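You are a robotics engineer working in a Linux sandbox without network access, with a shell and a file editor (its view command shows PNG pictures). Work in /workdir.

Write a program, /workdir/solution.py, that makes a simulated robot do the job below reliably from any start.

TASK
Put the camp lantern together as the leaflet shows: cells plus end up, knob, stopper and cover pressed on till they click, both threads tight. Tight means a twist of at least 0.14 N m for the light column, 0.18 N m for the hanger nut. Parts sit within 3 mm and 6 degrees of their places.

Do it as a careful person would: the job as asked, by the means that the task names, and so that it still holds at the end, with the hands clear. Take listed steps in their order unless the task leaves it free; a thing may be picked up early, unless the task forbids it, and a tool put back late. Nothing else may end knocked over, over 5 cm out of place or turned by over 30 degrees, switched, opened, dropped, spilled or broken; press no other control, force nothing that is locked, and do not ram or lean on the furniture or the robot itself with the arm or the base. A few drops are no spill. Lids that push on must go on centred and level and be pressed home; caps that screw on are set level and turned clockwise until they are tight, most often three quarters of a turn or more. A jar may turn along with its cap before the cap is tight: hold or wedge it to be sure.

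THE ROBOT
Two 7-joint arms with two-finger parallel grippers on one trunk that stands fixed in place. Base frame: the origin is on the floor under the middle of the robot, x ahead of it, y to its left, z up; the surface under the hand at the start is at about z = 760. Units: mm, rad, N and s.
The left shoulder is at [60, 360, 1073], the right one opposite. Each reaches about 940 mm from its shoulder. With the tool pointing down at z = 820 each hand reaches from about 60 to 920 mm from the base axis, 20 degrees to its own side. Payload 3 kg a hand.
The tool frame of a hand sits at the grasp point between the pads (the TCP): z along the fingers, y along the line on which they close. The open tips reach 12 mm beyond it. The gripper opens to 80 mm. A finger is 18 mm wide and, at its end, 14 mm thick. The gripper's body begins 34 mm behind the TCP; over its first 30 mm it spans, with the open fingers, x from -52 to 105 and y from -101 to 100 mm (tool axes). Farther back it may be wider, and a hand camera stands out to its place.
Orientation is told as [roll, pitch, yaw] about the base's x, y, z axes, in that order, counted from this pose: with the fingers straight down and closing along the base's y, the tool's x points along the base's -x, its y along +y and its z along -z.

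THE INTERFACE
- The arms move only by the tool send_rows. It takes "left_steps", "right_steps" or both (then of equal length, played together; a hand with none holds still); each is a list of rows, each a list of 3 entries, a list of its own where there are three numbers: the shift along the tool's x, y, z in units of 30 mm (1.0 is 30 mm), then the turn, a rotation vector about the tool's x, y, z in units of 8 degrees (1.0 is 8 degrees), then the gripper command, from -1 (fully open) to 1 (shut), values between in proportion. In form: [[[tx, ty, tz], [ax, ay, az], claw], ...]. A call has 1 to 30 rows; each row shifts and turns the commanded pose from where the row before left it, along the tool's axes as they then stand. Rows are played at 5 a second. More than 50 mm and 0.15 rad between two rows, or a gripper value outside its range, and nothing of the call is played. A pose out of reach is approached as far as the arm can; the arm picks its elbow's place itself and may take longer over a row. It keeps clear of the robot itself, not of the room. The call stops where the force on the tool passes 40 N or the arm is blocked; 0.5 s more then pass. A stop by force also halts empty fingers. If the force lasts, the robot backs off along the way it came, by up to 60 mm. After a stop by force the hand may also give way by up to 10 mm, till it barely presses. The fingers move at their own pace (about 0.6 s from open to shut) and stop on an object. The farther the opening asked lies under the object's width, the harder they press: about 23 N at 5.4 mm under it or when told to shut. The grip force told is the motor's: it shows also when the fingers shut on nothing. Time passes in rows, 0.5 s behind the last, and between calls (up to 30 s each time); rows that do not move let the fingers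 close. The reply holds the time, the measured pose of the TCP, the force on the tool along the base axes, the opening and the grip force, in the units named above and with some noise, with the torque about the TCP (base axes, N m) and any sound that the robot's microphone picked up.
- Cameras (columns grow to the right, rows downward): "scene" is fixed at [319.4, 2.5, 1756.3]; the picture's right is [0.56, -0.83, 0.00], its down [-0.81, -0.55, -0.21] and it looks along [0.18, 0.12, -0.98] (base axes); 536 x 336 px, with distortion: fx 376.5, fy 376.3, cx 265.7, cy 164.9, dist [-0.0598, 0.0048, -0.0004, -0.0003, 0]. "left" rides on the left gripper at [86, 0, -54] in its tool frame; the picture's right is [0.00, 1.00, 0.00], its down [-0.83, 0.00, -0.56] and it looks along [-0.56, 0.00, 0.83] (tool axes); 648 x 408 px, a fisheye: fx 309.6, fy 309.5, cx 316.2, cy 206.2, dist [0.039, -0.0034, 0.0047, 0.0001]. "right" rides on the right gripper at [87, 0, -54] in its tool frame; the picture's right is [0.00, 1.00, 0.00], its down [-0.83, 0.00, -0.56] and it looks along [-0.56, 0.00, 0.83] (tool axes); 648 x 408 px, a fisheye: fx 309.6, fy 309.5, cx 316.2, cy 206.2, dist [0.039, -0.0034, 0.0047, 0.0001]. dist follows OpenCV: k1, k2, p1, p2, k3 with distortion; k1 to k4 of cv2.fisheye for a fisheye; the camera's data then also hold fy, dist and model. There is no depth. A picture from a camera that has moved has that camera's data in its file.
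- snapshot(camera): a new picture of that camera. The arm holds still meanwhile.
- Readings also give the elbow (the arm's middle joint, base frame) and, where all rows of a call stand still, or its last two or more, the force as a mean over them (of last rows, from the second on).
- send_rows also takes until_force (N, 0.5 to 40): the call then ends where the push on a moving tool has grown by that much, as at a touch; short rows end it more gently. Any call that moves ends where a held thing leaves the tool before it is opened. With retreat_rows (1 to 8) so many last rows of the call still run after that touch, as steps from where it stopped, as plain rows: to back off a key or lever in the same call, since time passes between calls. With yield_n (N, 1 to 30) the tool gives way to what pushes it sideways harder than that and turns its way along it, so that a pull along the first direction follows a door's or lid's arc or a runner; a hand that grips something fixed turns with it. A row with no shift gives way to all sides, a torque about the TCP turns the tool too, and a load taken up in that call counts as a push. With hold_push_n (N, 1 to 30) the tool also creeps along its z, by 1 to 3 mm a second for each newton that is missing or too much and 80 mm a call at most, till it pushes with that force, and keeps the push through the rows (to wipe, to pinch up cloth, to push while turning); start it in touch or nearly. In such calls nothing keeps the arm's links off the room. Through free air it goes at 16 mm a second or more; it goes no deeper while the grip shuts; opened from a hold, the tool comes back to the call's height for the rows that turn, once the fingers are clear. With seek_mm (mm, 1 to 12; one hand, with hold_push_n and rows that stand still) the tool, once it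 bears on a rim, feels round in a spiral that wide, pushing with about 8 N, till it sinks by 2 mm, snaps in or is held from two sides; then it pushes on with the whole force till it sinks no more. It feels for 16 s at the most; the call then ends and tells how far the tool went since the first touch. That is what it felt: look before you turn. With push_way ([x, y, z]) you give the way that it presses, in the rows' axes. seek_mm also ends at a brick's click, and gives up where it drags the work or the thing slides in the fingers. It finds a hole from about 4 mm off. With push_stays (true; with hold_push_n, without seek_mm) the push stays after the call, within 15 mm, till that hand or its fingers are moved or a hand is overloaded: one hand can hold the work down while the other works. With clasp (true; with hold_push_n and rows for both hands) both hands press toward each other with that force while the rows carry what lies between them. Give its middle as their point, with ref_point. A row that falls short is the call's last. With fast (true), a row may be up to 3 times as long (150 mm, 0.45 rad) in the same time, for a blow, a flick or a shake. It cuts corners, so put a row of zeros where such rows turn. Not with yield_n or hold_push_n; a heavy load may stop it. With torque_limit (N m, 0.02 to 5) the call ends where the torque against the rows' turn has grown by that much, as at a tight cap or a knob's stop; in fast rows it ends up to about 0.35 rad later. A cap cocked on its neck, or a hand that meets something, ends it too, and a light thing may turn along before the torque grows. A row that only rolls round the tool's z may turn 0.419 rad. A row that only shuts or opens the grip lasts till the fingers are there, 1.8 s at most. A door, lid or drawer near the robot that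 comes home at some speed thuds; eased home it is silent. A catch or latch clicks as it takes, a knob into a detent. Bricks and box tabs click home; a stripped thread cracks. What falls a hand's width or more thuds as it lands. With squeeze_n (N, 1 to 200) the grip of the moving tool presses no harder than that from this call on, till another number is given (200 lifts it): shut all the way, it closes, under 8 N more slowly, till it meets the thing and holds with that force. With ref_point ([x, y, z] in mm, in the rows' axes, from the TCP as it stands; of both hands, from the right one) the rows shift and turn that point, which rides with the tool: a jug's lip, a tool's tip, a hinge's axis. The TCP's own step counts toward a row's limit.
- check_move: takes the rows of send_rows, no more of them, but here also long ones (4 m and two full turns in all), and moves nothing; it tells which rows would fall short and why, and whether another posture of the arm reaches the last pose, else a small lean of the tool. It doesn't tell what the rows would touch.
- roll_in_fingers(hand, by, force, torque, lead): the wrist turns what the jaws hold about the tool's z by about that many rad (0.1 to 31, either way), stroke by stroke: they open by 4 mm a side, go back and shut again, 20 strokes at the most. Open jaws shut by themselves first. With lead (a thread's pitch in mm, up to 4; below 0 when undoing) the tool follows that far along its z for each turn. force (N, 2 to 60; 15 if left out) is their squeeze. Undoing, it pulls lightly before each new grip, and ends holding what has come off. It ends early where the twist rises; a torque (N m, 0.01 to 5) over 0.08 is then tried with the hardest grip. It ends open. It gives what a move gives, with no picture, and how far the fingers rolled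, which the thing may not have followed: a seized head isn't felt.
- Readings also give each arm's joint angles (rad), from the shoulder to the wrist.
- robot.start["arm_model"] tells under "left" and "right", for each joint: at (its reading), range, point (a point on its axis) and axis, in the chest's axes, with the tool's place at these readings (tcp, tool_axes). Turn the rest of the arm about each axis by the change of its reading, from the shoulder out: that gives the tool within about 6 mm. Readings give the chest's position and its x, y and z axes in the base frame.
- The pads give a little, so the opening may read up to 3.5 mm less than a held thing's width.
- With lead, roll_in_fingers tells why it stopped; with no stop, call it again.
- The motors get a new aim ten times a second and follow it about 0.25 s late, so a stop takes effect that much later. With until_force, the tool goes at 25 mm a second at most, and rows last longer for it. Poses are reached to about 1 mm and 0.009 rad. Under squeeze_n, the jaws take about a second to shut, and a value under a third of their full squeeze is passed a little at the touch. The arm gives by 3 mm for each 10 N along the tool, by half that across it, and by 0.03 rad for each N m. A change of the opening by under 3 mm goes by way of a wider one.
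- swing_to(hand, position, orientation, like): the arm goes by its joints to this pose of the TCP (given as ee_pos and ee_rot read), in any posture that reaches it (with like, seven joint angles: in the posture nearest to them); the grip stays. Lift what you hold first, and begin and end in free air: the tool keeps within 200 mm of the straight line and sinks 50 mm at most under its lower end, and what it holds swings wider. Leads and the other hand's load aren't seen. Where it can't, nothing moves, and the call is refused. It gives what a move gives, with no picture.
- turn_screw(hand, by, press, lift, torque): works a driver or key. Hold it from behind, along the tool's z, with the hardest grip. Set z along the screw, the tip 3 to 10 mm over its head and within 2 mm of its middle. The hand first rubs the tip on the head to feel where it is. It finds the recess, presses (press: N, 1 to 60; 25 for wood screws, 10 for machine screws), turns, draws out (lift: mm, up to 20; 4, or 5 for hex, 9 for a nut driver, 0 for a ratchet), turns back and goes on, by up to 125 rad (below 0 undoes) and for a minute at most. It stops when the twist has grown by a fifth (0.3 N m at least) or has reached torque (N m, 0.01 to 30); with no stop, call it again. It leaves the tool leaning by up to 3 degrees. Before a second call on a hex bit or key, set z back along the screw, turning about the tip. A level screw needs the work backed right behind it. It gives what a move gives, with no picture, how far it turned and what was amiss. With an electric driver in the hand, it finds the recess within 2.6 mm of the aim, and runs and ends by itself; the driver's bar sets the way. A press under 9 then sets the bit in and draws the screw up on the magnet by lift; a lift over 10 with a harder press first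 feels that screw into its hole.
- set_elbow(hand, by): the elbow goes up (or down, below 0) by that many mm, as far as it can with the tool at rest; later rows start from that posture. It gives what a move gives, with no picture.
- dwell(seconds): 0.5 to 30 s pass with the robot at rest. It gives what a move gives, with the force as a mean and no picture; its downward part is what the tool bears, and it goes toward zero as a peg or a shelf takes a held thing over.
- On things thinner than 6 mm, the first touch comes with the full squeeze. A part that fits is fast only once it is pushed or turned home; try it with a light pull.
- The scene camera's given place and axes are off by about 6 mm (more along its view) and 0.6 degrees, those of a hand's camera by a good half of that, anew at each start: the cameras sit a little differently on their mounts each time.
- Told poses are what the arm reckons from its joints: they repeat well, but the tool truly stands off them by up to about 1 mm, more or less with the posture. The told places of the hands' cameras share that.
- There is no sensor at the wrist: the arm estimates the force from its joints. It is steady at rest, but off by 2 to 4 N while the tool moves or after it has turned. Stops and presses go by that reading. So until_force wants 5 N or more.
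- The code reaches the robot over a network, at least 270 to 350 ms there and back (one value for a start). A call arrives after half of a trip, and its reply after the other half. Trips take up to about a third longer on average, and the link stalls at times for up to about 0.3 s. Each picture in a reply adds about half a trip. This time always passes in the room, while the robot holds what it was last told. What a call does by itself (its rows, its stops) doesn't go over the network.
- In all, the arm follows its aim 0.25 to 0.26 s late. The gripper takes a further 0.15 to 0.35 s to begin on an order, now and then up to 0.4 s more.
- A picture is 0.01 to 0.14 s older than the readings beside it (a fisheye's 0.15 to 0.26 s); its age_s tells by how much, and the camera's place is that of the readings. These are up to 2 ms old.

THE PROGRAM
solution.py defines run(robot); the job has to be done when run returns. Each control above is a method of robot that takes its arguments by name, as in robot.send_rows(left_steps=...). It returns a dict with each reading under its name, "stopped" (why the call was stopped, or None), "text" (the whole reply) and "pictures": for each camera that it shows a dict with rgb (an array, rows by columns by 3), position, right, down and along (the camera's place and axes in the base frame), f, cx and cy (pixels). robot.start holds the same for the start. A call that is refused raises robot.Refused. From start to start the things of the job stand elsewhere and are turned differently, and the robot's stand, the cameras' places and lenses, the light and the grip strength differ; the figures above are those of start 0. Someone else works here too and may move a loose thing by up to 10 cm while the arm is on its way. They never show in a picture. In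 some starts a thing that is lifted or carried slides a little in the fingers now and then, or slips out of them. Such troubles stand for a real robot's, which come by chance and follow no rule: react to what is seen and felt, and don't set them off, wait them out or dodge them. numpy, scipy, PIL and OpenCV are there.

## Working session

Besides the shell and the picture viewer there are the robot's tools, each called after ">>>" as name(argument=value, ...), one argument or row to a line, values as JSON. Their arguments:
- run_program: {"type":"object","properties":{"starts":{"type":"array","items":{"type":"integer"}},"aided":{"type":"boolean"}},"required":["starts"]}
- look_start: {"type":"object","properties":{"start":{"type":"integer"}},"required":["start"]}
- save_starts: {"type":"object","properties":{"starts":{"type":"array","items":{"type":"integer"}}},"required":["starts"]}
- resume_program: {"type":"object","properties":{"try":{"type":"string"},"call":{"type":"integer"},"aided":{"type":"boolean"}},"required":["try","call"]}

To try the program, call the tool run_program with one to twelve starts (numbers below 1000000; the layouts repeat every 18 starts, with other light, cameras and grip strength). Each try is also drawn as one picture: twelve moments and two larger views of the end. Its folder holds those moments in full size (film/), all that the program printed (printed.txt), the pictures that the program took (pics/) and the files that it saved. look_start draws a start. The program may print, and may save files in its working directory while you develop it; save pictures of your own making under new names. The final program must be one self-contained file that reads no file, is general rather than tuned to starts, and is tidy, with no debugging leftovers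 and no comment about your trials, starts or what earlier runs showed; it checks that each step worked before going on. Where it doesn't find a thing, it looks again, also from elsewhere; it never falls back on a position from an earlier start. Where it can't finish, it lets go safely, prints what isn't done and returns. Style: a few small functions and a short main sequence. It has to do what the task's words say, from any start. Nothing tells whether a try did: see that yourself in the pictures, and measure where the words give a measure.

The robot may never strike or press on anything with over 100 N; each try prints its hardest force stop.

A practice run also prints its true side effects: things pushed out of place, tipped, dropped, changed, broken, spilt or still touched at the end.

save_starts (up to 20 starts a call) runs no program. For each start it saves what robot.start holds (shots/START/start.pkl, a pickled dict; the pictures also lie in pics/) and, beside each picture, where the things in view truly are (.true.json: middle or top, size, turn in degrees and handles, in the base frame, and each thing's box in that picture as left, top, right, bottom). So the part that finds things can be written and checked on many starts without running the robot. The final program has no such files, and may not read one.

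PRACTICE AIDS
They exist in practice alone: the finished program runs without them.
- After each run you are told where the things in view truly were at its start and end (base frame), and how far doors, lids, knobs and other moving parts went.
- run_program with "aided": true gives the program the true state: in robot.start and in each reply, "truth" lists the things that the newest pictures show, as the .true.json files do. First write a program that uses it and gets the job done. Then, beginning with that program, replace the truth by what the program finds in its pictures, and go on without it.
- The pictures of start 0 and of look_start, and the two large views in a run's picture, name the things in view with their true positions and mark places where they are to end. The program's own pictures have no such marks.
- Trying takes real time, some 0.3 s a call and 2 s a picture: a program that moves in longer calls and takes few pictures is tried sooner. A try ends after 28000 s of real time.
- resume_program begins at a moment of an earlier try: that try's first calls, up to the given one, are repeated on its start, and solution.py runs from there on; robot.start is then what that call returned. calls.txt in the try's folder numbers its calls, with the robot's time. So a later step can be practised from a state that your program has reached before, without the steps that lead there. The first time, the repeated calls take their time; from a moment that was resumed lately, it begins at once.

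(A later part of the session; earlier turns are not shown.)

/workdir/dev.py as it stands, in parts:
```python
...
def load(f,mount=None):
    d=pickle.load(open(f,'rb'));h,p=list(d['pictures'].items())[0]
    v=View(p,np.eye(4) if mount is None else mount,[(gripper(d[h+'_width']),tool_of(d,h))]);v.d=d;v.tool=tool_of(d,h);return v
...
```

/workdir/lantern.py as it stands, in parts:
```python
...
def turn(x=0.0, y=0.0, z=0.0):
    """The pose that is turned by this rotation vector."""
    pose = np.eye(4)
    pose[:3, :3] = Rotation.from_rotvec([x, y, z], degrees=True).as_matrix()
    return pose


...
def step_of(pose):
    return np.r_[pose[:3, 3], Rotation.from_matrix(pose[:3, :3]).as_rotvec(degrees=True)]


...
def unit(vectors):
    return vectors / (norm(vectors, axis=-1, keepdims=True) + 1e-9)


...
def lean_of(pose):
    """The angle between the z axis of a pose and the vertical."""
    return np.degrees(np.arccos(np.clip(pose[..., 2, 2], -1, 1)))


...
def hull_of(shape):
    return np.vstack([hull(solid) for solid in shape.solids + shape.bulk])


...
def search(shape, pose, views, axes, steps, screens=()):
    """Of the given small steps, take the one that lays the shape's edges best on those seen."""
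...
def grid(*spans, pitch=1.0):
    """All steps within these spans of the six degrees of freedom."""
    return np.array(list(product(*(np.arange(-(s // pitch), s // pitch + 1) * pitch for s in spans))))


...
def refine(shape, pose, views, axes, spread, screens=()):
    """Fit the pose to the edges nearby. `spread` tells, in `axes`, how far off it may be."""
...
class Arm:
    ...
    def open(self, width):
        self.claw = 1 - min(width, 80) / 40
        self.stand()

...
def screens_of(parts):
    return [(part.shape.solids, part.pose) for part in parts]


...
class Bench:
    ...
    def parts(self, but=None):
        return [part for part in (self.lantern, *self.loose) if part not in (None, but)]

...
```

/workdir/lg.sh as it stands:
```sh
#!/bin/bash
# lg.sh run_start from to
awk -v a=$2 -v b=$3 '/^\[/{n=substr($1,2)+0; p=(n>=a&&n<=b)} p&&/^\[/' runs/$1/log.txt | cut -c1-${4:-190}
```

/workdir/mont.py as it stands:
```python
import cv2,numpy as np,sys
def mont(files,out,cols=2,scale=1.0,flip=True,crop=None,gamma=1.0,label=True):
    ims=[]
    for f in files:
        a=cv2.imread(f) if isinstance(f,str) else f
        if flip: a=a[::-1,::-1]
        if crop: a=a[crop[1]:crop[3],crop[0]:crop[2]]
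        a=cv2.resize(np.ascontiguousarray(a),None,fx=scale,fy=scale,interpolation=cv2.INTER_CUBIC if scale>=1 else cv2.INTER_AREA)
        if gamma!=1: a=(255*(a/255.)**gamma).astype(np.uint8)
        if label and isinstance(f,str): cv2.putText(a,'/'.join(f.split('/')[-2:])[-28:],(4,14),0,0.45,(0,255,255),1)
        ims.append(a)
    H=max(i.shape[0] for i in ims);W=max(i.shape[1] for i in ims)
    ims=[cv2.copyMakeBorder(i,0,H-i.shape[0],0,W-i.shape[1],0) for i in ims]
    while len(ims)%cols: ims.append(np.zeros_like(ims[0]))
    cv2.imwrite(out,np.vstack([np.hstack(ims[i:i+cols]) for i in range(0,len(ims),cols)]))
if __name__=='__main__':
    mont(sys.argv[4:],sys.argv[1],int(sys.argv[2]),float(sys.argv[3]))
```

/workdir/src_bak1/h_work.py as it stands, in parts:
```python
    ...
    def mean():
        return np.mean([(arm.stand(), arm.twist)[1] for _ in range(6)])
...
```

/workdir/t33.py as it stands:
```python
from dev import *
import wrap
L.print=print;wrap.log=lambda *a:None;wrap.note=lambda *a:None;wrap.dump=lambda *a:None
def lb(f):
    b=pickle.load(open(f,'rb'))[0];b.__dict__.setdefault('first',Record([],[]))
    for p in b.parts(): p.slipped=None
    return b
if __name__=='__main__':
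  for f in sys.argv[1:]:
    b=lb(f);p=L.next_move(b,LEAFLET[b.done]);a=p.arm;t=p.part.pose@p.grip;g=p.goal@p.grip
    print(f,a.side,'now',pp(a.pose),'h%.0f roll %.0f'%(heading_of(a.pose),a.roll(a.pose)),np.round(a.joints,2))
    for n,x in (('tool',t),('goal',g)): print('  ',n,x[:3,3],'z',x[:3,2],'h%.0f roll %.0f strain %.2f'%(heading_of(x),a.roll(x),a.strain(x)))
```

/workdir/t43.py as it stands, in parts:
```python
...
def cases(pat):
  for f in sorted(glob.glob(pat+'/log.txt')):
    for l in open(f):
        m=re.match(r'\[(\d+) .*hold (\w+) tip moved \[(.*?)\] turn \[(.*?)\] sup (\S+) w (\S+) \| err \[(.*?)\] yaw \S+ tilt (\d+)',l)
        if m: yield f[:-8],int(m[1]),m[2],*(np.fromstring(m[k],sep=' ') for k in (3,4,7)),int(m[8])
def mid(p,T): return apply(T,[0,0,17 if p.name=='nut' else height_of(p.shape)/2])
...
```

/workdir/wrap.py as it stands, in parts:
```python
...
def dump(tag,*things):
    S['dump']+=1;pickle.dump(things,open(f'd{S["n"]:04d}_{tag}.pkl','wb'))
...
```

View /workdir/v/h.png

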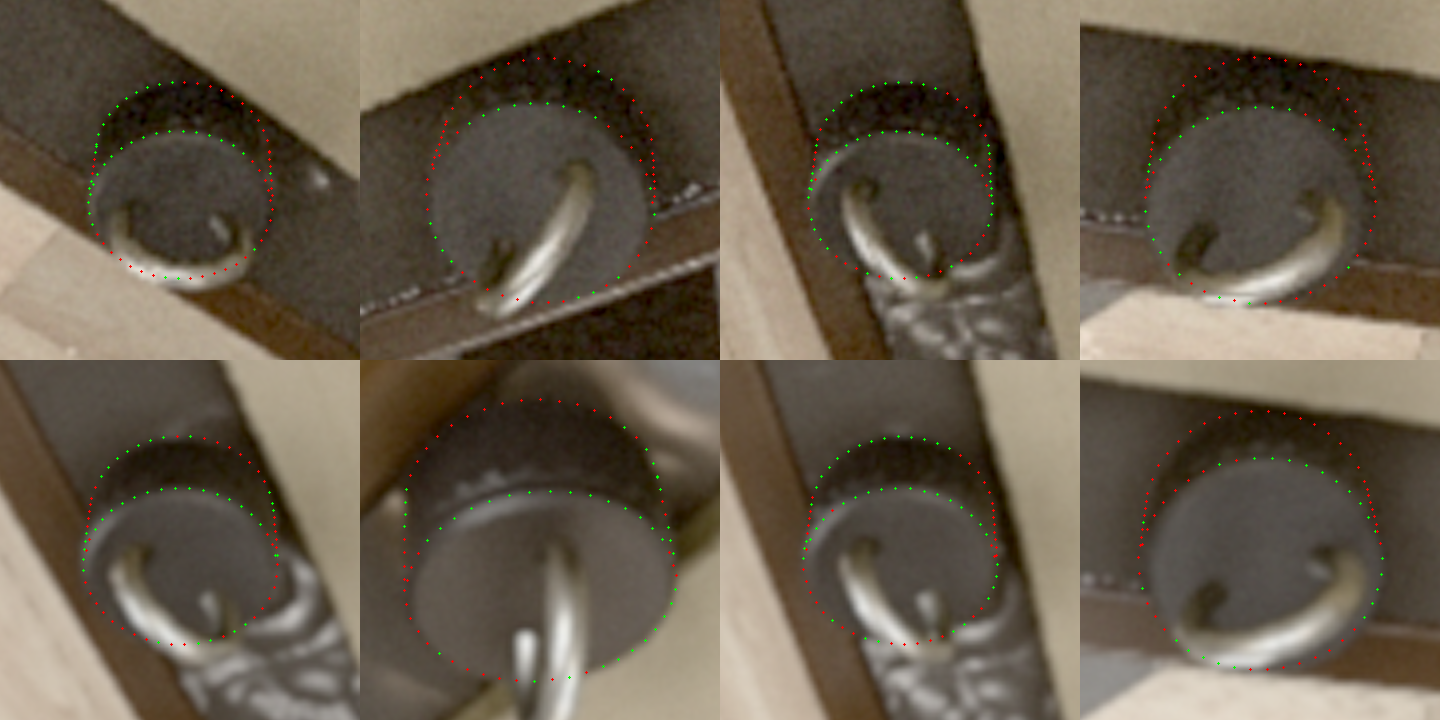

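```bash
cd /workdir && cat edit.py; cat > t46.py <<'E'
"""variants of check_hold"""
from t43 import *
def variant(k):
  def check_hold(bench, arm, view):
    part, pose = arm.part, arm.pose @ arm.held
    axes, across = arm.pose.copy(), arm.pose[:3, 1]
    axes[:3, 2] = unit(pose[:3, 2] - across * (across @ pose[:3, 2]))
    axes[:3, 0] = np.cross(across, axes[:3, 2])
    size=np.ptp(hull_of(part.shape), axis=0).max()
    spin = 3 if part.name in ("cover", "roof") else 0.5
    sc=screens_of(bench.parts(but=part));spread=[0.35, 0.3+k*.2, 1, 0.3, size/45, spin]
    slides=grid(0,0,10,0,0,spin)-[0,0,7*np.sign(axes[2,2])*(abs(axes[2,2])>.5),0,0,0]
    best=refine(part.shape,pose,[view],axes,spread,sc);out=[best]
    for steps in (slides,grid(0,0,9,0,9,spin),grid(4,0,9,0,9,spin)):
        out.append(refine(part.shape,search(part.shape,pose,[view],axes,steps,sc),[view],axes,spread,sc))
    return out
  return check_hold
res=[]
for d,n,name,mv,tn,er,tilt in cases(sys.argv[1]):
    try: b,a,v=pickle.load(open(f'{d}/d{n:04d}_hold_{name}.pkl','rb'))
    except Exception as e: continue
    old=a.held.copy();old[:3,:3]=turn(*tn)[:3,:3]@old[:3,:3];old[:3,3]+=mv
    true=mid(a.part,a.pose@old)-er
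    dt=lambda T:min(abs(lean_of(T)-tilt),abs(180-lean_of(T)-tilt))
    T=a.pose@a.held
    res.append((d[5:],n,name,(mid(a.part,T)-true,dt(T)),[[(f.support,mid(a.part,f.pose)-true,dt(f.pose),step_of(inv(a.pose)@f.pose@inv(T)@a.pose)) for f in variant(k)(b,a,v)] for k in (0,1)]))
pickle.dump(res,open(sys.argv[2],'wb'))
E
export OMP_NUM_THREADS=1 OPENBLAS_NUM_THREADS=1; time (python3 t46.py 'runs/05[25]_*' h1.pkl > o1.txt 2>&1 & python3 t46.py 'runs/056_*' h2.pkl > o2.txt 2>&1; wait); cat o1.txt o2.txt
cat > t47.py <<'E'
import pickle,numpy as np
np.set_printoptions(suppress=True,precision=1,linewidth=200)
R=pickle.load(open('h1.pkl','rb'))+pickle.load(open('h2.pkl','rb'))
for k in (0,):
  for d,n,name,(e0,t0),vs in R:
    fs=vs[k]
    if max(f[0] for f in fs)>fs[0][0]+.07 and name not in('stopper',):
        print(d,n,name,' | '.join('%.2f %.1f %.0f'%(f[0],np.abs(f[1]).max(),f[2]) for f in fs))
for k in (0,1):
  for name in sorted({r[2] for r in R}):
    x=[r for r in R if r[2]==name and np.abs(r[3][0]).max()<3 and r[3][1]<2]
    print(k,name,len(x),'before xy %.2f z %.2f t %.2f'%(np.mean([np.hypot(*r[3][0][:2]) for r in x]),np.mean([abs(r[3][0][2]) for r in x]),np.mean([r[3][1] for r in x])),'refined xy %.2f z %.2f t %.2f sup %.2f'%(np.mean([np.hypot(*r[4][k][0][1][:2]) for r in x]),np.mean([abs(r[4][k][0][1][2]) for r in x]),np.mean([r[4][k][0][2] for r in x]),np.mean([r[4][k][0][0] for r in x])))
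E
python3 t47.py | sort -k3,3 -s
```

```text
def sub(path, old, new):
    path='/workdir/src/'+path
    s=open(path).read(); assert s.count(old)==1,(path,old,s.count(old)); open(path,'w').write(s.replace(old,new))
def between(path, start, end, new):
    path='/workdir/src/'+path
    s=open(path).read(); a=s.index(start); b=s.index(end,a) if end else len(s); open(path,'w').write(s[:a]+new+s[b:])
0 rod 257 before xy 0.83 z 0.58 t 0.46 refined xy 0.84 z 0.72 t 0.47 sup 0.83
1 rod 257 before xy 0.83 z 0.58 t 0.46 refined xy 0.85 z 0.72 t 0.46 sup 0.83
0 cell 277 before xy 0.80 z 0.77 t 0.55 refined xy 0.80 z 0.88 t 0.50 sup 0.79
1 cell 277 before xy 0.80 z 0.77 t 0.55 refined xy 0.81 z 0.88 t 0.49 sup 0.79
0 nut 43 before xy 0.90 z 0.84 t 0.49 refined xy 0.95 z 1.09 t 0.52 sup 0.52
1 nut 43 before xy 0.90 z 0.84 t 0.49 refined xy 0.97 z 1.09 t 0.52 sup 0.52
0 roof 51 before xy 0.76 z 0.80 t 0.40 refined xy 0.74 z 0.84 t 0.50 sup 0.81
1 roof 51 before xy 0.76 z 0.80 t 0.40 refined xy 0.75 z 0.85 t 0.50 sup 0.82
0 cover 61 before xy 0.75 z 0.61 t 0.30 refined xy 0.80 z 0.60 t 0.34 sup 0.75
1 cover 61 before xy 0.75 z 0.61 t 0.30 refined xy 0.80 z 0.60 t 0.33 sup 0.75
0 globe 64 before xy 0.84 z 0.67 t 0.39 refined xy 0.92 z 0.73 t 0.39 sup 0.72
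1 globe 64 before xy 0.84 z 0.67 t 0.39 refined xy 0.94 z 0.73 t 0.38 sup 0.73
0 column 67 before xy 0.80 z 0.61 t 0.60 refined xy 0.81 z 0.67 t 0.66 sup 0.75
0 knob 67 before xy 0.80 z 1.00 t 0.45 refined xy 0.85 z 0.70 t 0.46 sup 0.71
1 column 67 before xy 0.80 z 0.61 t 0.60 refined xy 0.82 z 0.67 t 0.67 sup 0.76
1 knob 67 before xy 0.80 z 1.00 t 0.45 refined xy 0.88 z 0.70 t 0.46 sup 0.72
0 stopper 69 before xy 0.82 z 0.54 t 0.51 refined xy 0.83 z 0.57 t 0.51 sup 0.44
1 stopper 69 before xy 0.82 z 0.54 t 0.51 refined xy 0.85 z 0.57 t 0.50 sup 0.44
052_start55 182 cell 0.77 0.6 1 | 0.77 0.6 1 | 0.76 0.6 1 | 0.85 1.7 1
052_start55 207 cell 0.73 0.9 0 | 0.82 1.0 1 | 0.82 1.0 1 | 0.76 1.6 0
052_start57 178 cell 0.73 0.9 1 | 0.91 1.8 0 | 0.91 1.8 0 | 0.91 2.3 1
052_start59 228 cell 0.78 0.6 1 | 0.78 0.6 1 | 0.77 0.6 1 | 0.85 0.6 2
052_start61 251 cell 0.56 0.8 1 | 0.73 1.7 0 | 0.73 1.6 0 | 0.73 3.1 0
052_start61 280 cell 0.64 1.0 0 | 0.80 2.5 1 | 0.80 2.4 1 | 0.80 2.4 1
052_start63 179 cell 0.69 0.9 1 | 0.69 0.9 1 | 0.69 0.9 1 | 0.78 2.9 1
052_start63 235 cell 0.75 1.2 1 | 0.88 1.2 0 | 0.87 1.2 0 | 0.87 1.8 1
052_start65 190 cell 0.73 1.8 0 | 0.85 2.0 0 | 0.83 2.0 0 | 0.80 2.5 0
052_start65 218 cell 0.83 1.1 0 | 0.83 1.1 0 | 0.83 1.1 0 | 0.92 2.3 0
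052_start66 198 cell 0.85 1.1 0 | 0.85 1.1 0 | 0.84 1.1 1 | 0.94 2.0 1
052_start74 183 cell 0.71 0.6 1 | 0.81 1.2 1 | 0.78 1.2 1 | 0.83 2.4 2
055_start86 201 cell 0.78 0.8 1 | 0.78 0.8 1 | 0.78 0.8 1 | 0.86 2.0 0
055_start89 148 cell 0.74 0.7 0 | 0.84 1.2 0 | 0.85 1.2 0 | 0.90 1.4 1
055_start89 204 cell 0.83 0.8 0 | 0.83 0.8 0 | 0.89 1.3 0 | 0.91 1.2 1
055_start89 233 cell 0.77 1.4 0 | 0.90 2.1 1 | 0.90 2.1 1 | 0.87 1.6 1
055_start93 293 cell 0.30 1.0 0 | 0.40 1.9 0 | 0.58 5.7 8 | 0.64 10.0 9
055_start99 297 cell 0.55 14.3 1 | 0.59 8.3 1 | 0.63 7.9 1 | 0.61 5.2 1
055_start99 301 cell 0.53 7.6 0 | 0.85 1.6 1 | 0.85 1.4 1 | 0.84 1.7 1
055_start99 366 cell 0.28 3.4 36 | 0.36 5.0 36 | 0.26 7.1 29 | 0.34 7.1 32
055_start99 478 cell 0.64 1.4 1 | 0.77 1.9 0 | 0.79 1.7 1 | 0.78 2.0 0
056_start100 191 cell 0.48 13.6 1 | 0.58 8.2 0 | 0.55 8.2 1 | 0.56 16.2 7
056_start100 195 cell 0.53 8.8 0 | 0.77 1.8 0 | 0.77 2.6 2 | 0.74 2.1 1
056_start100 221 cell 0.49 1.6 2 | 0.49 1.6 2 | 0.61 4.6 3 | 0.54 1.2 0
056_start100 236 cell 0.44 4.9 6 | 0.44 4.9 6 | 0.51 0.7 1 | 0.55 7.2 4
056_start103 230 cell 0.62 1.2 1 | 0.75 2.3 0 | 0.75 2.3 0 | 0.74 2.9 1
056_start103 286 cell 0.72 1.3 0 | 0.90 2.4 1 | 0.90 2.4 1 | 0.86 1.5 0
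056_start105 238 cell 0.69 1.2 2 | 0.70 0.7 0 | 0.81 0.4 2 | 0.81 0.4 2
056_start106 261 cell 0.67 0.9 1 | 0.95 3.0 1 | 0.94 3.1 1 | 0.94 3.1 1
056_start111 307 cell 0.57 0.3 1 | 0.57 0.3 1 | 0.57 0.4 1 | 0.64 0.7 2
056_start111 333 cell 0.82 1.5 0 | 0.82 1.5 0 | 0.90 1.1 3 | 0.91 1.3 2
056_start113 195 cell 0.43 14.6 1 | 0.77 0.3 0 | 0.56 8.3 5 | 0.57 9.0 5
056_start113 199 cell 0.58 8.0 1 | 0.78 0.6 1 | 0.78 0.6 1 | 0.74 1.3 0
056_start114 420 cell 0.85 1.2 0 | 0.84 1.6 0 | 0.83 1.6 0 | 0.93 3.0 0
056_start114 424 cell 0.68 2.5 0 | 0.81 3.2 1 | 0.81 3.2 1 | 0.76 1.8 0
056_start123 358 cell 0.19 0.7 1 | 0.17 0.7 1 | 0.18 0.8 3 | 0.35 4.9 1
056_start123 384 cell 0.70 1.2 0 | 0.69 1.2 1 | 0.76 2.6 6 | 0.82 3.1 2
056_start123 410 cell 0.72 1.2 0 | 0.72 1.2 0 | 0.72 1.2 0 | 0.84 1.2 0
052_start54 372 column 0.62 0.6 1 | 0.70 1.5 1 | 0.70 1.5 1 | 0.70 1.5 1
055_start99 131 column 0.63 0.7 0 | 0.70 1.0 1 | 0.70 1.0 1 | 0.70 2.9 1
056_start103 348 column 0.61 0.6 1 | 0.65 1.7 0 | 0.65 1.7 0 | 0.69 3.0 1
056_start105 353 column 0.72 1.3 1 | 0.80 0.5 0 | 0.80 0.5 0 | 0.77 2.0 1
055_start88 471 cover 0.32 2.7 0 | 0.83 1.2 1 | 0.83 1.2 1 | 0.83 1.2 1
052_start54 465 globe 0.67 0.8 0 | 0.67 0.8 0 | 0.67 0.8 0 | 0.75 1.4 0
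052_start61 483 globe 0.61 0.9 0 | 0.62 0.2 0 | 0.55 1.6 3 | 0.72 2.7 0
055_start86 417 globe 0.67 1.2 0 | 0.73 1.3 1 | 0.63 1.4 2 | 0.76 1.6 0
055_start89 427 globe 0.53 0.3 1 | 0.67 1.4 0 | 0.68 1.4 0 | 0.66 1.9 0
055_start89 431 globe 0.72 1.2 1 | 0.77 0.5 0 | 0.78 0.5 0 | 0.83 1.3 0
055_start97 575 globe 0.70 0.7 0 | 0.71 0.7 0 | 0.70 0.7 0 | 0.77 1.0 1
055_start99 676 globe 0.67 1.1 1 | 0.71 1.0 1 | 0.71 1.0 1 | 0.75 1.3 0
056_start105 438 globe 0.71 0.6 0 | 0.71 0.6 0 | 0.71 0.6 0 | 0.80 1.0 0
056_start123 551 globe 0.60 1.8 1 | 0.62 1.8 0 | 0.62 1.8 0 | 0.69 2.2 0
052_start55 65 knob 0.74 0.3 0 | 0.76 0.3 0 | 0.84 0.3 1 | 0.84 0.3 1
052_start58 65 knob 0.65 0.3 0 | 0.65 0.3 0 | 0.75 0.8 3 | 0.75 0.8 3
052_start62 133 knob 0.80 1.2 0 | 0.80 1.2 0 | 0.86 1.2 2 | 0.88 0.6 1
055_start86 82 knob 0.72 1.0 1 | 0.72 1.1 1 | 0.76 1.2 0 | 0.80 0.7 1
055_start87 236 knob 0.47 1.1 0 | 0.47 1.1 0 | 0.50 0.9 1 | 0.59 3.1 1
055_start87 240 knob 0.57 2.4 1 | 0.57 2.4 1 | 0.55 2.5 0 | 0.64 1.7 1
055_start93 71 knob 0.78 1.2 0 | 0.81 1.0 0 | 0.86 1.2 3 | 0.76 2.5 2
056_start101 84 knob 0.75 1.1 0 | 0.75 1.1 0 | 0.83 1.4 2 | 0.77 0.4 1
056_start114 84 knob 0.63 1.0 1 | 0.63 1.0 1 | 0.70 1.0 1 | 0.63 2.3 1
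056_start123 126 knob 0.23 1.3 1 | 0.32 0.6 1 | 0.39 0.9 5 | 0.30 2.3 7
052_start54 675 nut 0.45 0.5 0 | 0.45 0.6 0 | 0.54 0.7 2 | 0.54 0.7 2
052_start58 552 nut 0.51 0.7 0 | 0.51 0.7 0 | 0.58 0.7 2 | 0.58 1.4 2
052_start61 663 nut 0.48 0.5 0 | 0.48 0.5 0 | 0.53 0.5 2 | 0.61 1.7 1
052_start63 562 nut 0.46 1.5 0 | 0.47 1.4 0 | 0.47 1.5 2 | 0.55 1.7 2
052_start64 542 nut 0.49 1.1 0 | 0.49 1.2 0 | 0.50 1.6 2 | 0.65 3.1 0
052_start66 585 nut 0.50 2.5 0 | 0.54 2.8 0 | 0.52 2.1 5 | 0.59 4.2 1
055_start86 875 nut 0.51 0.6 0 | 0.51 0.6 0 | 0.57 0.6 2 | 0.66 0.5 1
055_start88 804 nut 0.15 10.6 54 | 0.11 7.5 54 | 0.26 13.6 46 | 0.26 13.6 46
055_start88 808 nut 0.25 14.1 46 | 0.29 13.7 46 | 0.35 15.6 39 | 0.32 18.3 43
055_start88 838 nut 0.15 13.7 45 | 0.24 6.7 45 | 0.32 7.3 39 | 0.28 12.1 36
055_start88 1041 nut 0.15 16.1 44 | 0.22 18.3 44 | 0.31 16.7 35 | 0.31 17.5 36
055_start88 1065 nut 0.32 16.6 48 | 0.26 17.2 48 | 0.42 16.1 39 | 0.40 17.0 40
055_start89 772 nut 0.49 1.1 0 | 0.49 1.1 0 | 0.37 1.6 0 | 0.62 3.0 1
055_start93 842 nut 0.39 1.0 0 | 0.51 1.0 0 | 0.54 1.0 1 | 0.49 4.1 4
055_start97 786 nut 0.58 0.7 1 | 0.57 0.8 1 | 0.57 0.8 1 | 0.65 3.2 0
056_start100 674 nut 0.51 1.3 0 | 0.56 1.4 0 | 0.63 1.4 1 | 0.64 2.1 1
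056_start104 746 nut 0.42 2.3 0 | 0.55 2.6 0 | 0.40 2.8 2 | 0.56 3.2 1
056_start105 677 nut 0.29 1.7 10 | 0.35 3.6 10 | 0.56 2.2 1 | 0.56 1.3 1
056_start106 635 nut 0.53 1.0 0 | 0.55 1.2 0 | 0.43 0.9 8 | 0.62 2.6 1
056_start113 669 nut 0.36 1.5 0 | 0.40 1.4 0 | 0.45 1.4 1 | 0.45 2.1 0
052_start65 458 rod 0.79 0.9 1 | 0.92 1.8 0 | 0.92 1.8 0 | 0.92 1.8 0
052_start65 488 rod 0.72 0.2 0 | 0.82 1.7 1 | 0.82 1.7 1 | 0.80 0.9 0
055_start86 806 rod 0.81 2.5 6 | 0.81 2.5 6 | 0.77 3.0 2 | 0.89 1.1 0
055_start89 522 rod 0.79 0.6 0 | 0.89 1.5 1 | 0.89 1.5 1 | 0.90 2.2 0
055_start89 681 rod 0.28 1.7 2 | 0.36 2.1 1 | 0.37 5.4 5 | 0.38 5.2 6
055_start89 707 rod 0.28 2.1 1 | 0.28 2.1 1 | 0.33 4.7 4 | 0.36 5.3 1
055_start89 722 rod 0.60 5.5 2 | 0.58 5.2 0 | 0.80 1.1 4 | 0.77 0.3 4
055_start93 783 rod 0.48 6.4 9 | 0.59 6.5 10 | 0.58 7.0 9 | 0.84 1.3 0
056_start104 480 rod 0.73 1.2 1 | 0.87 1.9 0 | 0.87 1.9 0 | 0.87 2.6 0
056_start104 507 rod 0.74 0.6 0 | 0.82 2.7 1 | 0.83 2.7 1 | 0.83 1.4 2
056_start104 545 rod 0.58 0.6 1 | 0.67 1.8 0 | 0.67 1.9 0 | 0.66 1.4 1
056_start113 459 rod 0.70 0.8 0 | 0.80 1.4 1 | 0.79 1.4 1 | 0.79 1.4 1
056_start104 717 roof 0.66 1.8 0 | 0.74 1.9 0 | 0.75 1.9 0 | 0.75 1.9 0
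real	1m45.541s
user	2m26.076s
sys	0m7.575s
```

```bash
cd /workdir && cat > t48.py <<'E'
import pickle,numpy as np
np.set_printoptions(suppress=True,precision=1,linewidth=200)
R=pickle.load(open('h1.pkl','rb'))+pickle.load(open('h2.pkl','rb'))
for d,n,name,(e0,t0),vs in R:
    fs=vs[0]
    if name=='stopper' and t0<2 and max(f[0] for f in fs)>fs[0][0]+.07: print(d,n,name,' | '.join('%.2f %.1f %.0f'%(f[0],np.abs(f[1]).max(),f[2]) for f in fs))
E
python3 t48.py; sed -n 30,50p dev.py; ./lg.sh 056_start115 90 200; ./lg.sh 056_start103 455 640
```

```text
052_start54 121 stopper 0.45 1.0 0 | 0.45 1.1 0 | 0.40 1.0 2 | 0.59 1.6 2
052_start57 95 stopper 0.33 0.8 0 | 0.33 0.7 0 | 0.39 1.2 4 | 0.40 1.3 5
052_start59 140 stopper 0.33 1.0 0 | 0.35 0.9 0 | 0.44 1.4 4 | 0.44 1.4 4
052_start62 167 stopper 0.38 0.6 0 | 0.38 0.6 0 | 0.55 1.9 5 | 0.55 1.9 5
052_start63 119 stopper 0.33 1.5 0 | 0.36 1.5 0 | 0.46 1.5 3 | 0.49 2.6 1
055_start78 115 stopper 0.36 1.5 0 | 0.36 1.5 0 | 0.47 2.5 4 | 0.54 5.4 5
055_start87 266 stopper 0.28 1.2 2 | 0.39 1.2 2 | 0.31 0.4 3 | 0.48 2.4 2
055_start90 160 stopper 0.39 0.5 2 | 0.34 1.8 2 | 0.51 2.4 0 | 0.58 1.5 1
055_start93 101 stopper 0.41 0.7 0 | 0.41 0.7 0 | 0.46 1.1 4 | 0.50 2.7 4
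056_start101 108 stopper 0.39 0.7 0 | 0.40 0.6 0 | 0.52 0.9 2 | 0.53 3.1 1
056_start103 95 stopper 0.22 0.7 0 | 0.33 0.5 0 | 0.40 1.0 6 | 0.35 4.6 4
056_start104 111 stopper 0.46 0.8 0 | 0.45 0.9 0 | 0.54 1.8 4 | 0.59 2.3 5
056_start104 188 stopper 0.33 1.5 0 | 0.33 1.5 0 | 0.42 2.1 4 | 0.46 3.6 3
056_start105 122 stopper 0.34 0.9 0 | 0.34 0.9 0 | 0.45 0.3 4 | 0.46 1.4 4
056_start106 97 stopper 0.49 0.7 1 | 0.49 0.7 1 | 0.49 0.7 1 | 0.56 2.8 2
056_start113 167 stopper 0.38 1.6 0 | 0.49 1.8 0 | 0.41 2.5 7 | 0.41 2.5 7
056_start114 111 stopper 0.33 0.4 0 | 0.33 0.4 0 | 0.37 7.0 7 | 0.41 5.3 5
056_start114 189 stopper 0.48 0.3 0 | 0.48 0.3 0 | 0.61 1.0 6 | 0.50 3.0 6
056_start114 255 stopper 0.36 0.4 1 | 0.36 0.4 1 | 0.52 1.0 3 | 0.41 3.2 5
056_start114 334 stopper 0.43 1.0 1 | 0.42 1.0 1 | 0.53 0.9 3 | 0.51 1.8 3
056_start123 155 stopper 0.29 0.6 2 | 0.30 1.6 2 | 0.39 0.7 6 | 0.43 4.3 4
056_start123 240 stopper 0.28 0.9 0 | 0.26 1.6 0 | 0.30 1.3 6 | 0.38 4.0 5
        for d in ds:
            s=0
            for v in views:
                m=mark_edges(v,fn(shape,d),pose,1)
                if len(m.points):
                    g=m.strength[:,len(m.offsets)//2];s+=(g/(g+25)).sum()/len(g)
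            sc.append(s)
        sc=np.array(sc);out.append('%s %+.2f (%.3f)'%(lab,ds[sc.argmax()],(sc.max()-np.median(sc))/len(views)))
    print('  ',name,'; '.join(out))
def ed(*mods):
    def fn(shape,d):
        S=[list(shape.solids),list(shape.rims)]
        for grp,i,fields in mods:
            s=S[grp][i];S[grp][i]=s._replace(**{f:getattr(s,f)+d for f in fields.split()})
        return Shape(tuple(S[0]),tuple(S[1]))
    return fn
from scipy.spatial import cKDTree
def fitdims(make,p0,sets,free_mount=False,prior=2.0,iters=6):
    """sets: list of [pose, views, spread]; make(**p)->Shape"""
    p=dict(p0);keys=list(p)
    for it in range(iters):
[98 217s]   measure stopper [356.7 179.6 770.1] y-84.8 l90.5 moved [-0.5  0.2  0.1 -0.2  3.2 -0.5] ev 0.22 | err [0.1 0.9 0. ] yaw 160.0 tilt 90
[98 217s] === step 1 stopper: stopper [356.7 179.6 770.1] y-84.8 l90.5 right tilt 48 -> [ 398.3 -149.3  767.2] y135.0 l12.0 cost 9.7 (1s)
[107 238s]   measure stopper [357.  179.7 770.3] y13.8 l90.9 moved [-0.1 -0.2 -0.2 -0.3  0.3 -1.6] ev 0.20 | err [0.4 1.  0.1] yaw 160.0 tilt 90
[110 246s]   feel 9 free short [-0.2  0.4  0.6] F [ 0.7 -2.7  2.6]
[116 256s]   hold stopper tip moved [-0.7 -0.2 -0.4] turn [-0.  -0.2 -0. ] sup 0.68 w 13.3 | err [-0.2  1.   0.5] yaw 135.0 tilt 11
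[118 260s]   feel 5 TOUCH short [-0.3 -0.   4.7] F [-0.4 -2.3  0.4]
[124 267s]   measure stopper [ 397.4 -149.2  766. ] y134.4 l0.0 moved [-1.6  0.4 -0.   0.  -0.  -0.6] ev 0.20 | err [-0.6  0.8  0.5] yaw 135.0 tilt 0
[124 267s] === step 1 stopper: stopper [ 397.4 -149.2  766. ] y134.4 l0.0 right tilt 0 -> [570.9 167.  781.2] y-172.1 l0.0 cost 3.4 (0s)
[130 278s]   measure stopper [ 398.  -149.6  766.2] y135.2 l0.0 moved [-0.7 -0.2  0.3 -0.   0.   0.8] ev 0.22 | err [0.  0.4 0.7] yaw 135.0 tilt 0
[133 285s]   feel 9 free short [ 0.4  0.6 -0. ] F [-0.2  0.7 -0.8]
[136 293s] FORCED DROP stopper row 16 of 17 [571.  166.6 821.4] y-172.2 l0.1
[137 295s] Trouble: the stopper has left the fingers.
[166 349s] stock True 37s cpu
[166 349s] === step 1 stopper: column [553.6 257.6 766. ] y2.0 l0.0 left tilt 0 -> [396.8 114.8 766. ] y0.0 l0.0 cost 13.0 (1s)
[172 389s]   measure column [553.5 258.5 766.1] y2.0 l0.0 moved [-0.   0.9  0.1 -0.  -0.   0. ] ev 0.28 | err [-1.5 -0.5 -0.1] yaw 24.0 tilt 0
[175 396s]   feel 9 free short [-0.  -0.  -0.3] F [0.7 0.3 0.8]
[180 403s]   hold column tip moved [-1.   0.3 -0.2] turn [-0.3 -0.9 -0. ] sup 0.75 w 19.2 | err [-1.1  0.1 -0.1] yaw 22.0 tilt 0
[182 407s]   feel 5 TOUCH short [ 0.1 -0.2  4.4] F [ 1.6 -0.3  0.8]
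[188 414s]   measure column [395.1 114.9 766. ] y0.1 l0.0 moved [-1.7  0.4 -0.   0.  -0.  -0. ] ev 0.29 | err [-0.9 -0.1 -0.3] yaw 22.0 tilt 0
[188 414s] === step 1 stopper: stopper [610.2 247.3 760. ] y19.0 l0.0 left tilt 20 -> [570.6 166.6 780.7] y8.0 l0.0 cost 9.0 (1s)
[194 425s]   measure stopper [610.4 248.6 787.4] y16.1 l176.9 moved [  0.6   1.1  27.4 176.8  -4.5  -0.2] ev 0.25 | err [-1.4 -0.9  0.9] yaw 16.0 tilt 180
[194 425s] Trouble: there is no way to fit the stopper.
[458 810s]   measure rod [ 642.2 -196.9  766.1] y0.0 l0.0 moved [-0.2  0.2  0.1 -0.  -0.   0. ] ev 0.27 | err [0.2 0.1 0.6] yaw -90.0 tilt 0
[461 816s]   feel 9 free short [ 0.  -0.1  0.7] F [-1.6 -0.2  0.1]
[464 822s]    HEARD thud
[464 822s] FORCED DROP rod row 9 of 13 [682.9 -12.4 968.9] y27.2 l0.2
[465 824s] Trouble: the rod has left the fingers.
[494 876s] stock True 27s cpu
[501 918s]   measure rod [587.6 -19.8 770.9] y-27.0 l89.9 moved [-0.  -1.1 -1.  -2.4  1.1  0. ] ev 0.04 | err [-1.5 -0.1 -0. ] yaw -118.0 tilt 90
[501 918s]   confirm rod True
[501 918s] === step 9 rod: rod [ 642.2 -159.2  766. ] y0.0 l0.0 right tilt 0 -> [680.8 -13.2 842. ] y27.1 l0.0 cost 0.9 (2s)
[507 929s]   measure rod [ 642.5 -159.1  766.1] y0.0 l0.0 moved [ 0.3  0.1  0.1 -0.  -0.  -0. ] ev 0.28 | err [ 0.5 -0.1  0.6] yaw -90.0 tilt 0
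[510 934s]   feel 9 free short [-0.2 -1.2 -0.3] F [-1.2 -0.2 -0.2]
[515 942s]   hold rod tip moved [ 1.  -0.1 -0.1] turn [-0.1  0.7  0. ] sup 0.86 w 8.9 | err [ 0.6 -0.1  0.3] yaw -63.0 tilt 0
[515 942s]   track [659.7  27.7 765.9] y-107.6 l0.0 moved [ 0.6  0.3 -0.1 -0.  -0.   0.3] sup 0.73 | err [ 0.5 -0.5 -0.1] yaw -108.0 tilt 0
[517 948s]   feel 9 free short [ 0.1  0.6 -0.4] F [0.1 0.2 1.1]
[519 950s]   hold rod tip moved [-0.8 -0.2  0.1] turn [-0.1 -0.6  0. ] sup 0.77 w 8.9 | err [0.5 0.3 0.4] yaw -63.0 tilt 1
[519 950s]   track [659.6  27.9 765.9] y-107.7 l0.0 moved [-0.1 -0.2 -0.1 -0.  -0.  -0.1] sup 0.71 | err [ 0.3 -0.2 -0.1] yaw -108.0 tilt 0
[523 957s]   lined [-0.5 -0.  13.3]
[524 958s]   feel 5 TOUCH short [-0.   0.4 12.6] F [-0.7 -1.3  0.3]
[525 960s]   feel 8 TOUCH short [-0.   0.8 12.4] F [-0.3  0.2  0.2]
[528 962s]   hold rod tip moved [-0.2  0.5 -0.2] turn [-0.3 -0.1 -0. ] sup 0.77 w 8.9 | err [0.5 0.2 0.1] yaw -63.0 tilt 0
[528 962s]   track [659.4  28.  765.8] y-107.7 l0.0 moved [-0.1 -0.2 -0.  -0.  -0.  -0.1] sup 0.68 | err [ 0.2 -0.1 -0.2] yaw -108.0 tilt 0
[532 969s]   lined [-0.1 -1.4 13.9]
[533 971s]   feel 5 TOUCH short [-0.1  0.   1.6] F [ 0.  -1.7 -0.5]
[539 978s]   track [659.7  27.9 765.8] y-107.7 l0.1 moved [-0.   0.3 -0.  -0.  -0.   0. ] sup 0.71 | err [ 0.5 -0.2 -0.2] yaw -108.0 tilt 0
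[539 978s]   inspect rod height 0.4 ev 0.25 sup 0.82 | err [ 0.2 -0.5 -0.3] yaw -63.0 tilt 0
[539 978s] === step 10 rod: rod [642.1 -83.2 766. ] y0.0 l0.0 left tilt 0 -> [701.2  49.4 841.7] y-92.7 l0.1 cost 2.4 (1s)
[546 997s]   measure rod [642.6 -82.8 765.8] y0.0 l0.0 moved [ 0.5  0.4 -0.2 -0.  -0.  -0. ] ev 0.22 | err [0.6 0.2 0.3] yaw -90.0 tilt 0
[549 1003s]   feel 9 free short [-0.  -0.2  0.3] F [-0.1  2.8 -2. ]
[554 1012s]   hold rod tip moved [ 0.5 -0.1  0.4] turn [ 0.1  0.3 -0. ] sup 0.88 w 9.2 | err [-0.1  0.5 -0.3] yaw 177.0 tilt 1
[554 1012s]   track [660.1  28.6 764.3] y-108.1 l0.1 moved [-0.8  0.2 -1.5 -0.  -0.  -0.4] sup 0.68 | err [ 0.9  0.6 -1.7] yaw -108.0 tilt 0
[556 1019s]   feel 9 free short [ 0.4 -1.3  0.1] F [-0.3 -1.1 -0.4]
[558 1020s]   hold rod tip moved [ 0.2 -0.6  0.3] turn [ 0.2  0.1 -0. ] sup 0.79 w 9.2 | err [ 0.3  0.3 -1.3] yaw 177.0 tilt 0
[558 1020s]   track [660.1  28.8 764.6] y-108.0 l0.1 moved [-0.2 -0.1  0.3 -0.  -0.   0.1] sup 0.63 | err [ 0.9  0.8 -1.3] yaw -108.0 tilt 0
[559 1022s]   lined [ 0.2 -0.2 15. ]
[560 1024s]   feel 5 TOUCH short [-0.7 -0.1 12.5] F [-0.2 -0.9 -2.5]
[561 1026s]   feel 8 free short [-0.2 -0.3  1.9] F [1.1 1.1 4.5]
[567 1032s]   track [660.1  28.6 764.7] y-108.1 l0.1 moved [ 0.1  0.1  0.   0.   0.  -0.1] sup 0.63 | err [ 0.9  0.6 -1.3] yaw -108.0 tilt 0
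[567 1032s]   inspect rod height 1.1 ev 0.19 sup 0.70 | err [ 0.8  0.9 -0.7] yaw 176.0 tilt 0
[567 1032s] === step 11 rod: rod [ 642.2 -121.2  766. ] y0.0 l0.0 left tilt 0 -> [639.   70.3 840.6] y101.9 l0.1 cost 1.5 (1s)
[573 1043s]   measure rod [ 642.8 -120.7  765.8] y0.0 l0.0 moved [ 0.7  0.5 -0.2 -0.   0.  -0. ] ev 0.22 | err [0.8 0.3 0.3] yaw -90.0 tilt 0
[576 1048s]   feel 9 free short [-0.9 -0.2  0.2] F [ 1.1 -2.5  3. ]
[581 1057s]   hold rod tip moved [-0.5  0.4  0. ] turn [-0.1 -0.3  0. ] sup 0.83 w 9.2 | err [0.4 1.4 0.6] yaw 13.0 tilt 0
[581 1057s]   track [660.1  28.5 765.3] y-107.8 l0.1 moved [ 0.1  0.1  0.6 -0.  -0.   0.2] sup 0.69 | err [ 0.9  0.4 -0.7] yaw -108.0 tilt 0
[583 1064s]   feel 9 free short [-0.5 -0.  -0.4] F [1.8 0.4 2.1]
[585 1065s]   hold rod tip moved [-0.1  0.1 -0.1] turn [-0. -0.  0.] sup 0.83 w 9.2 | err [0.4 1.1 0.1] yaw 14.0 tilt 1
[585 1065s]   track [660.   28.6 765.6] y-107.9 l0.1 moved [-0.  -0.2  0.3 -0.  -0.  -0. ] sup 0.64 | err [ 0.8  0.5 -0.4] yaw -108.0 tilt 0
[587 1069s]   lined [-0.1  0.  14.4]
[588 1071s]   feel 5 TOUCH short [ 0.1 -0.4 13.3] F [-0.8  3.5 -0.4]
[589 1072s]   feel 8 free short [-0.1  0.3  2.3] F [ 1.3 -1.   5.4]
[595 1079s]   track [660.   28.6 765.6] y-107.8 l0.1 moved [-0. -0. -0. -0.  0.  0.] sup 0.66 | err [ 0.8  0.6 -0.4] yaw -108.0 tilt 0
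[595 1079s]   inspect rod height 0.1 ev 0.26 sup 0.82 | err [ 0.8  0.3 -0.8] yaw 14.0 tilt 0
[595 1079s] Trouble: there is no way to fit the rod.
[624 1131s] stock True 24s cpu
[630 1167s]   measure rod [586.3 -19.  770.9] y-26.9 l89.9 moved [-0.1 -1.2 -2.7 -1.8  0.8  0. ] ev 0.05 | err [-2.8  0.7 -0.1] yaw -118.0 tilt 90
[630 1167s]   confirm rod True
[630 1167s] Trouble: there is no way to fit the rod.
```

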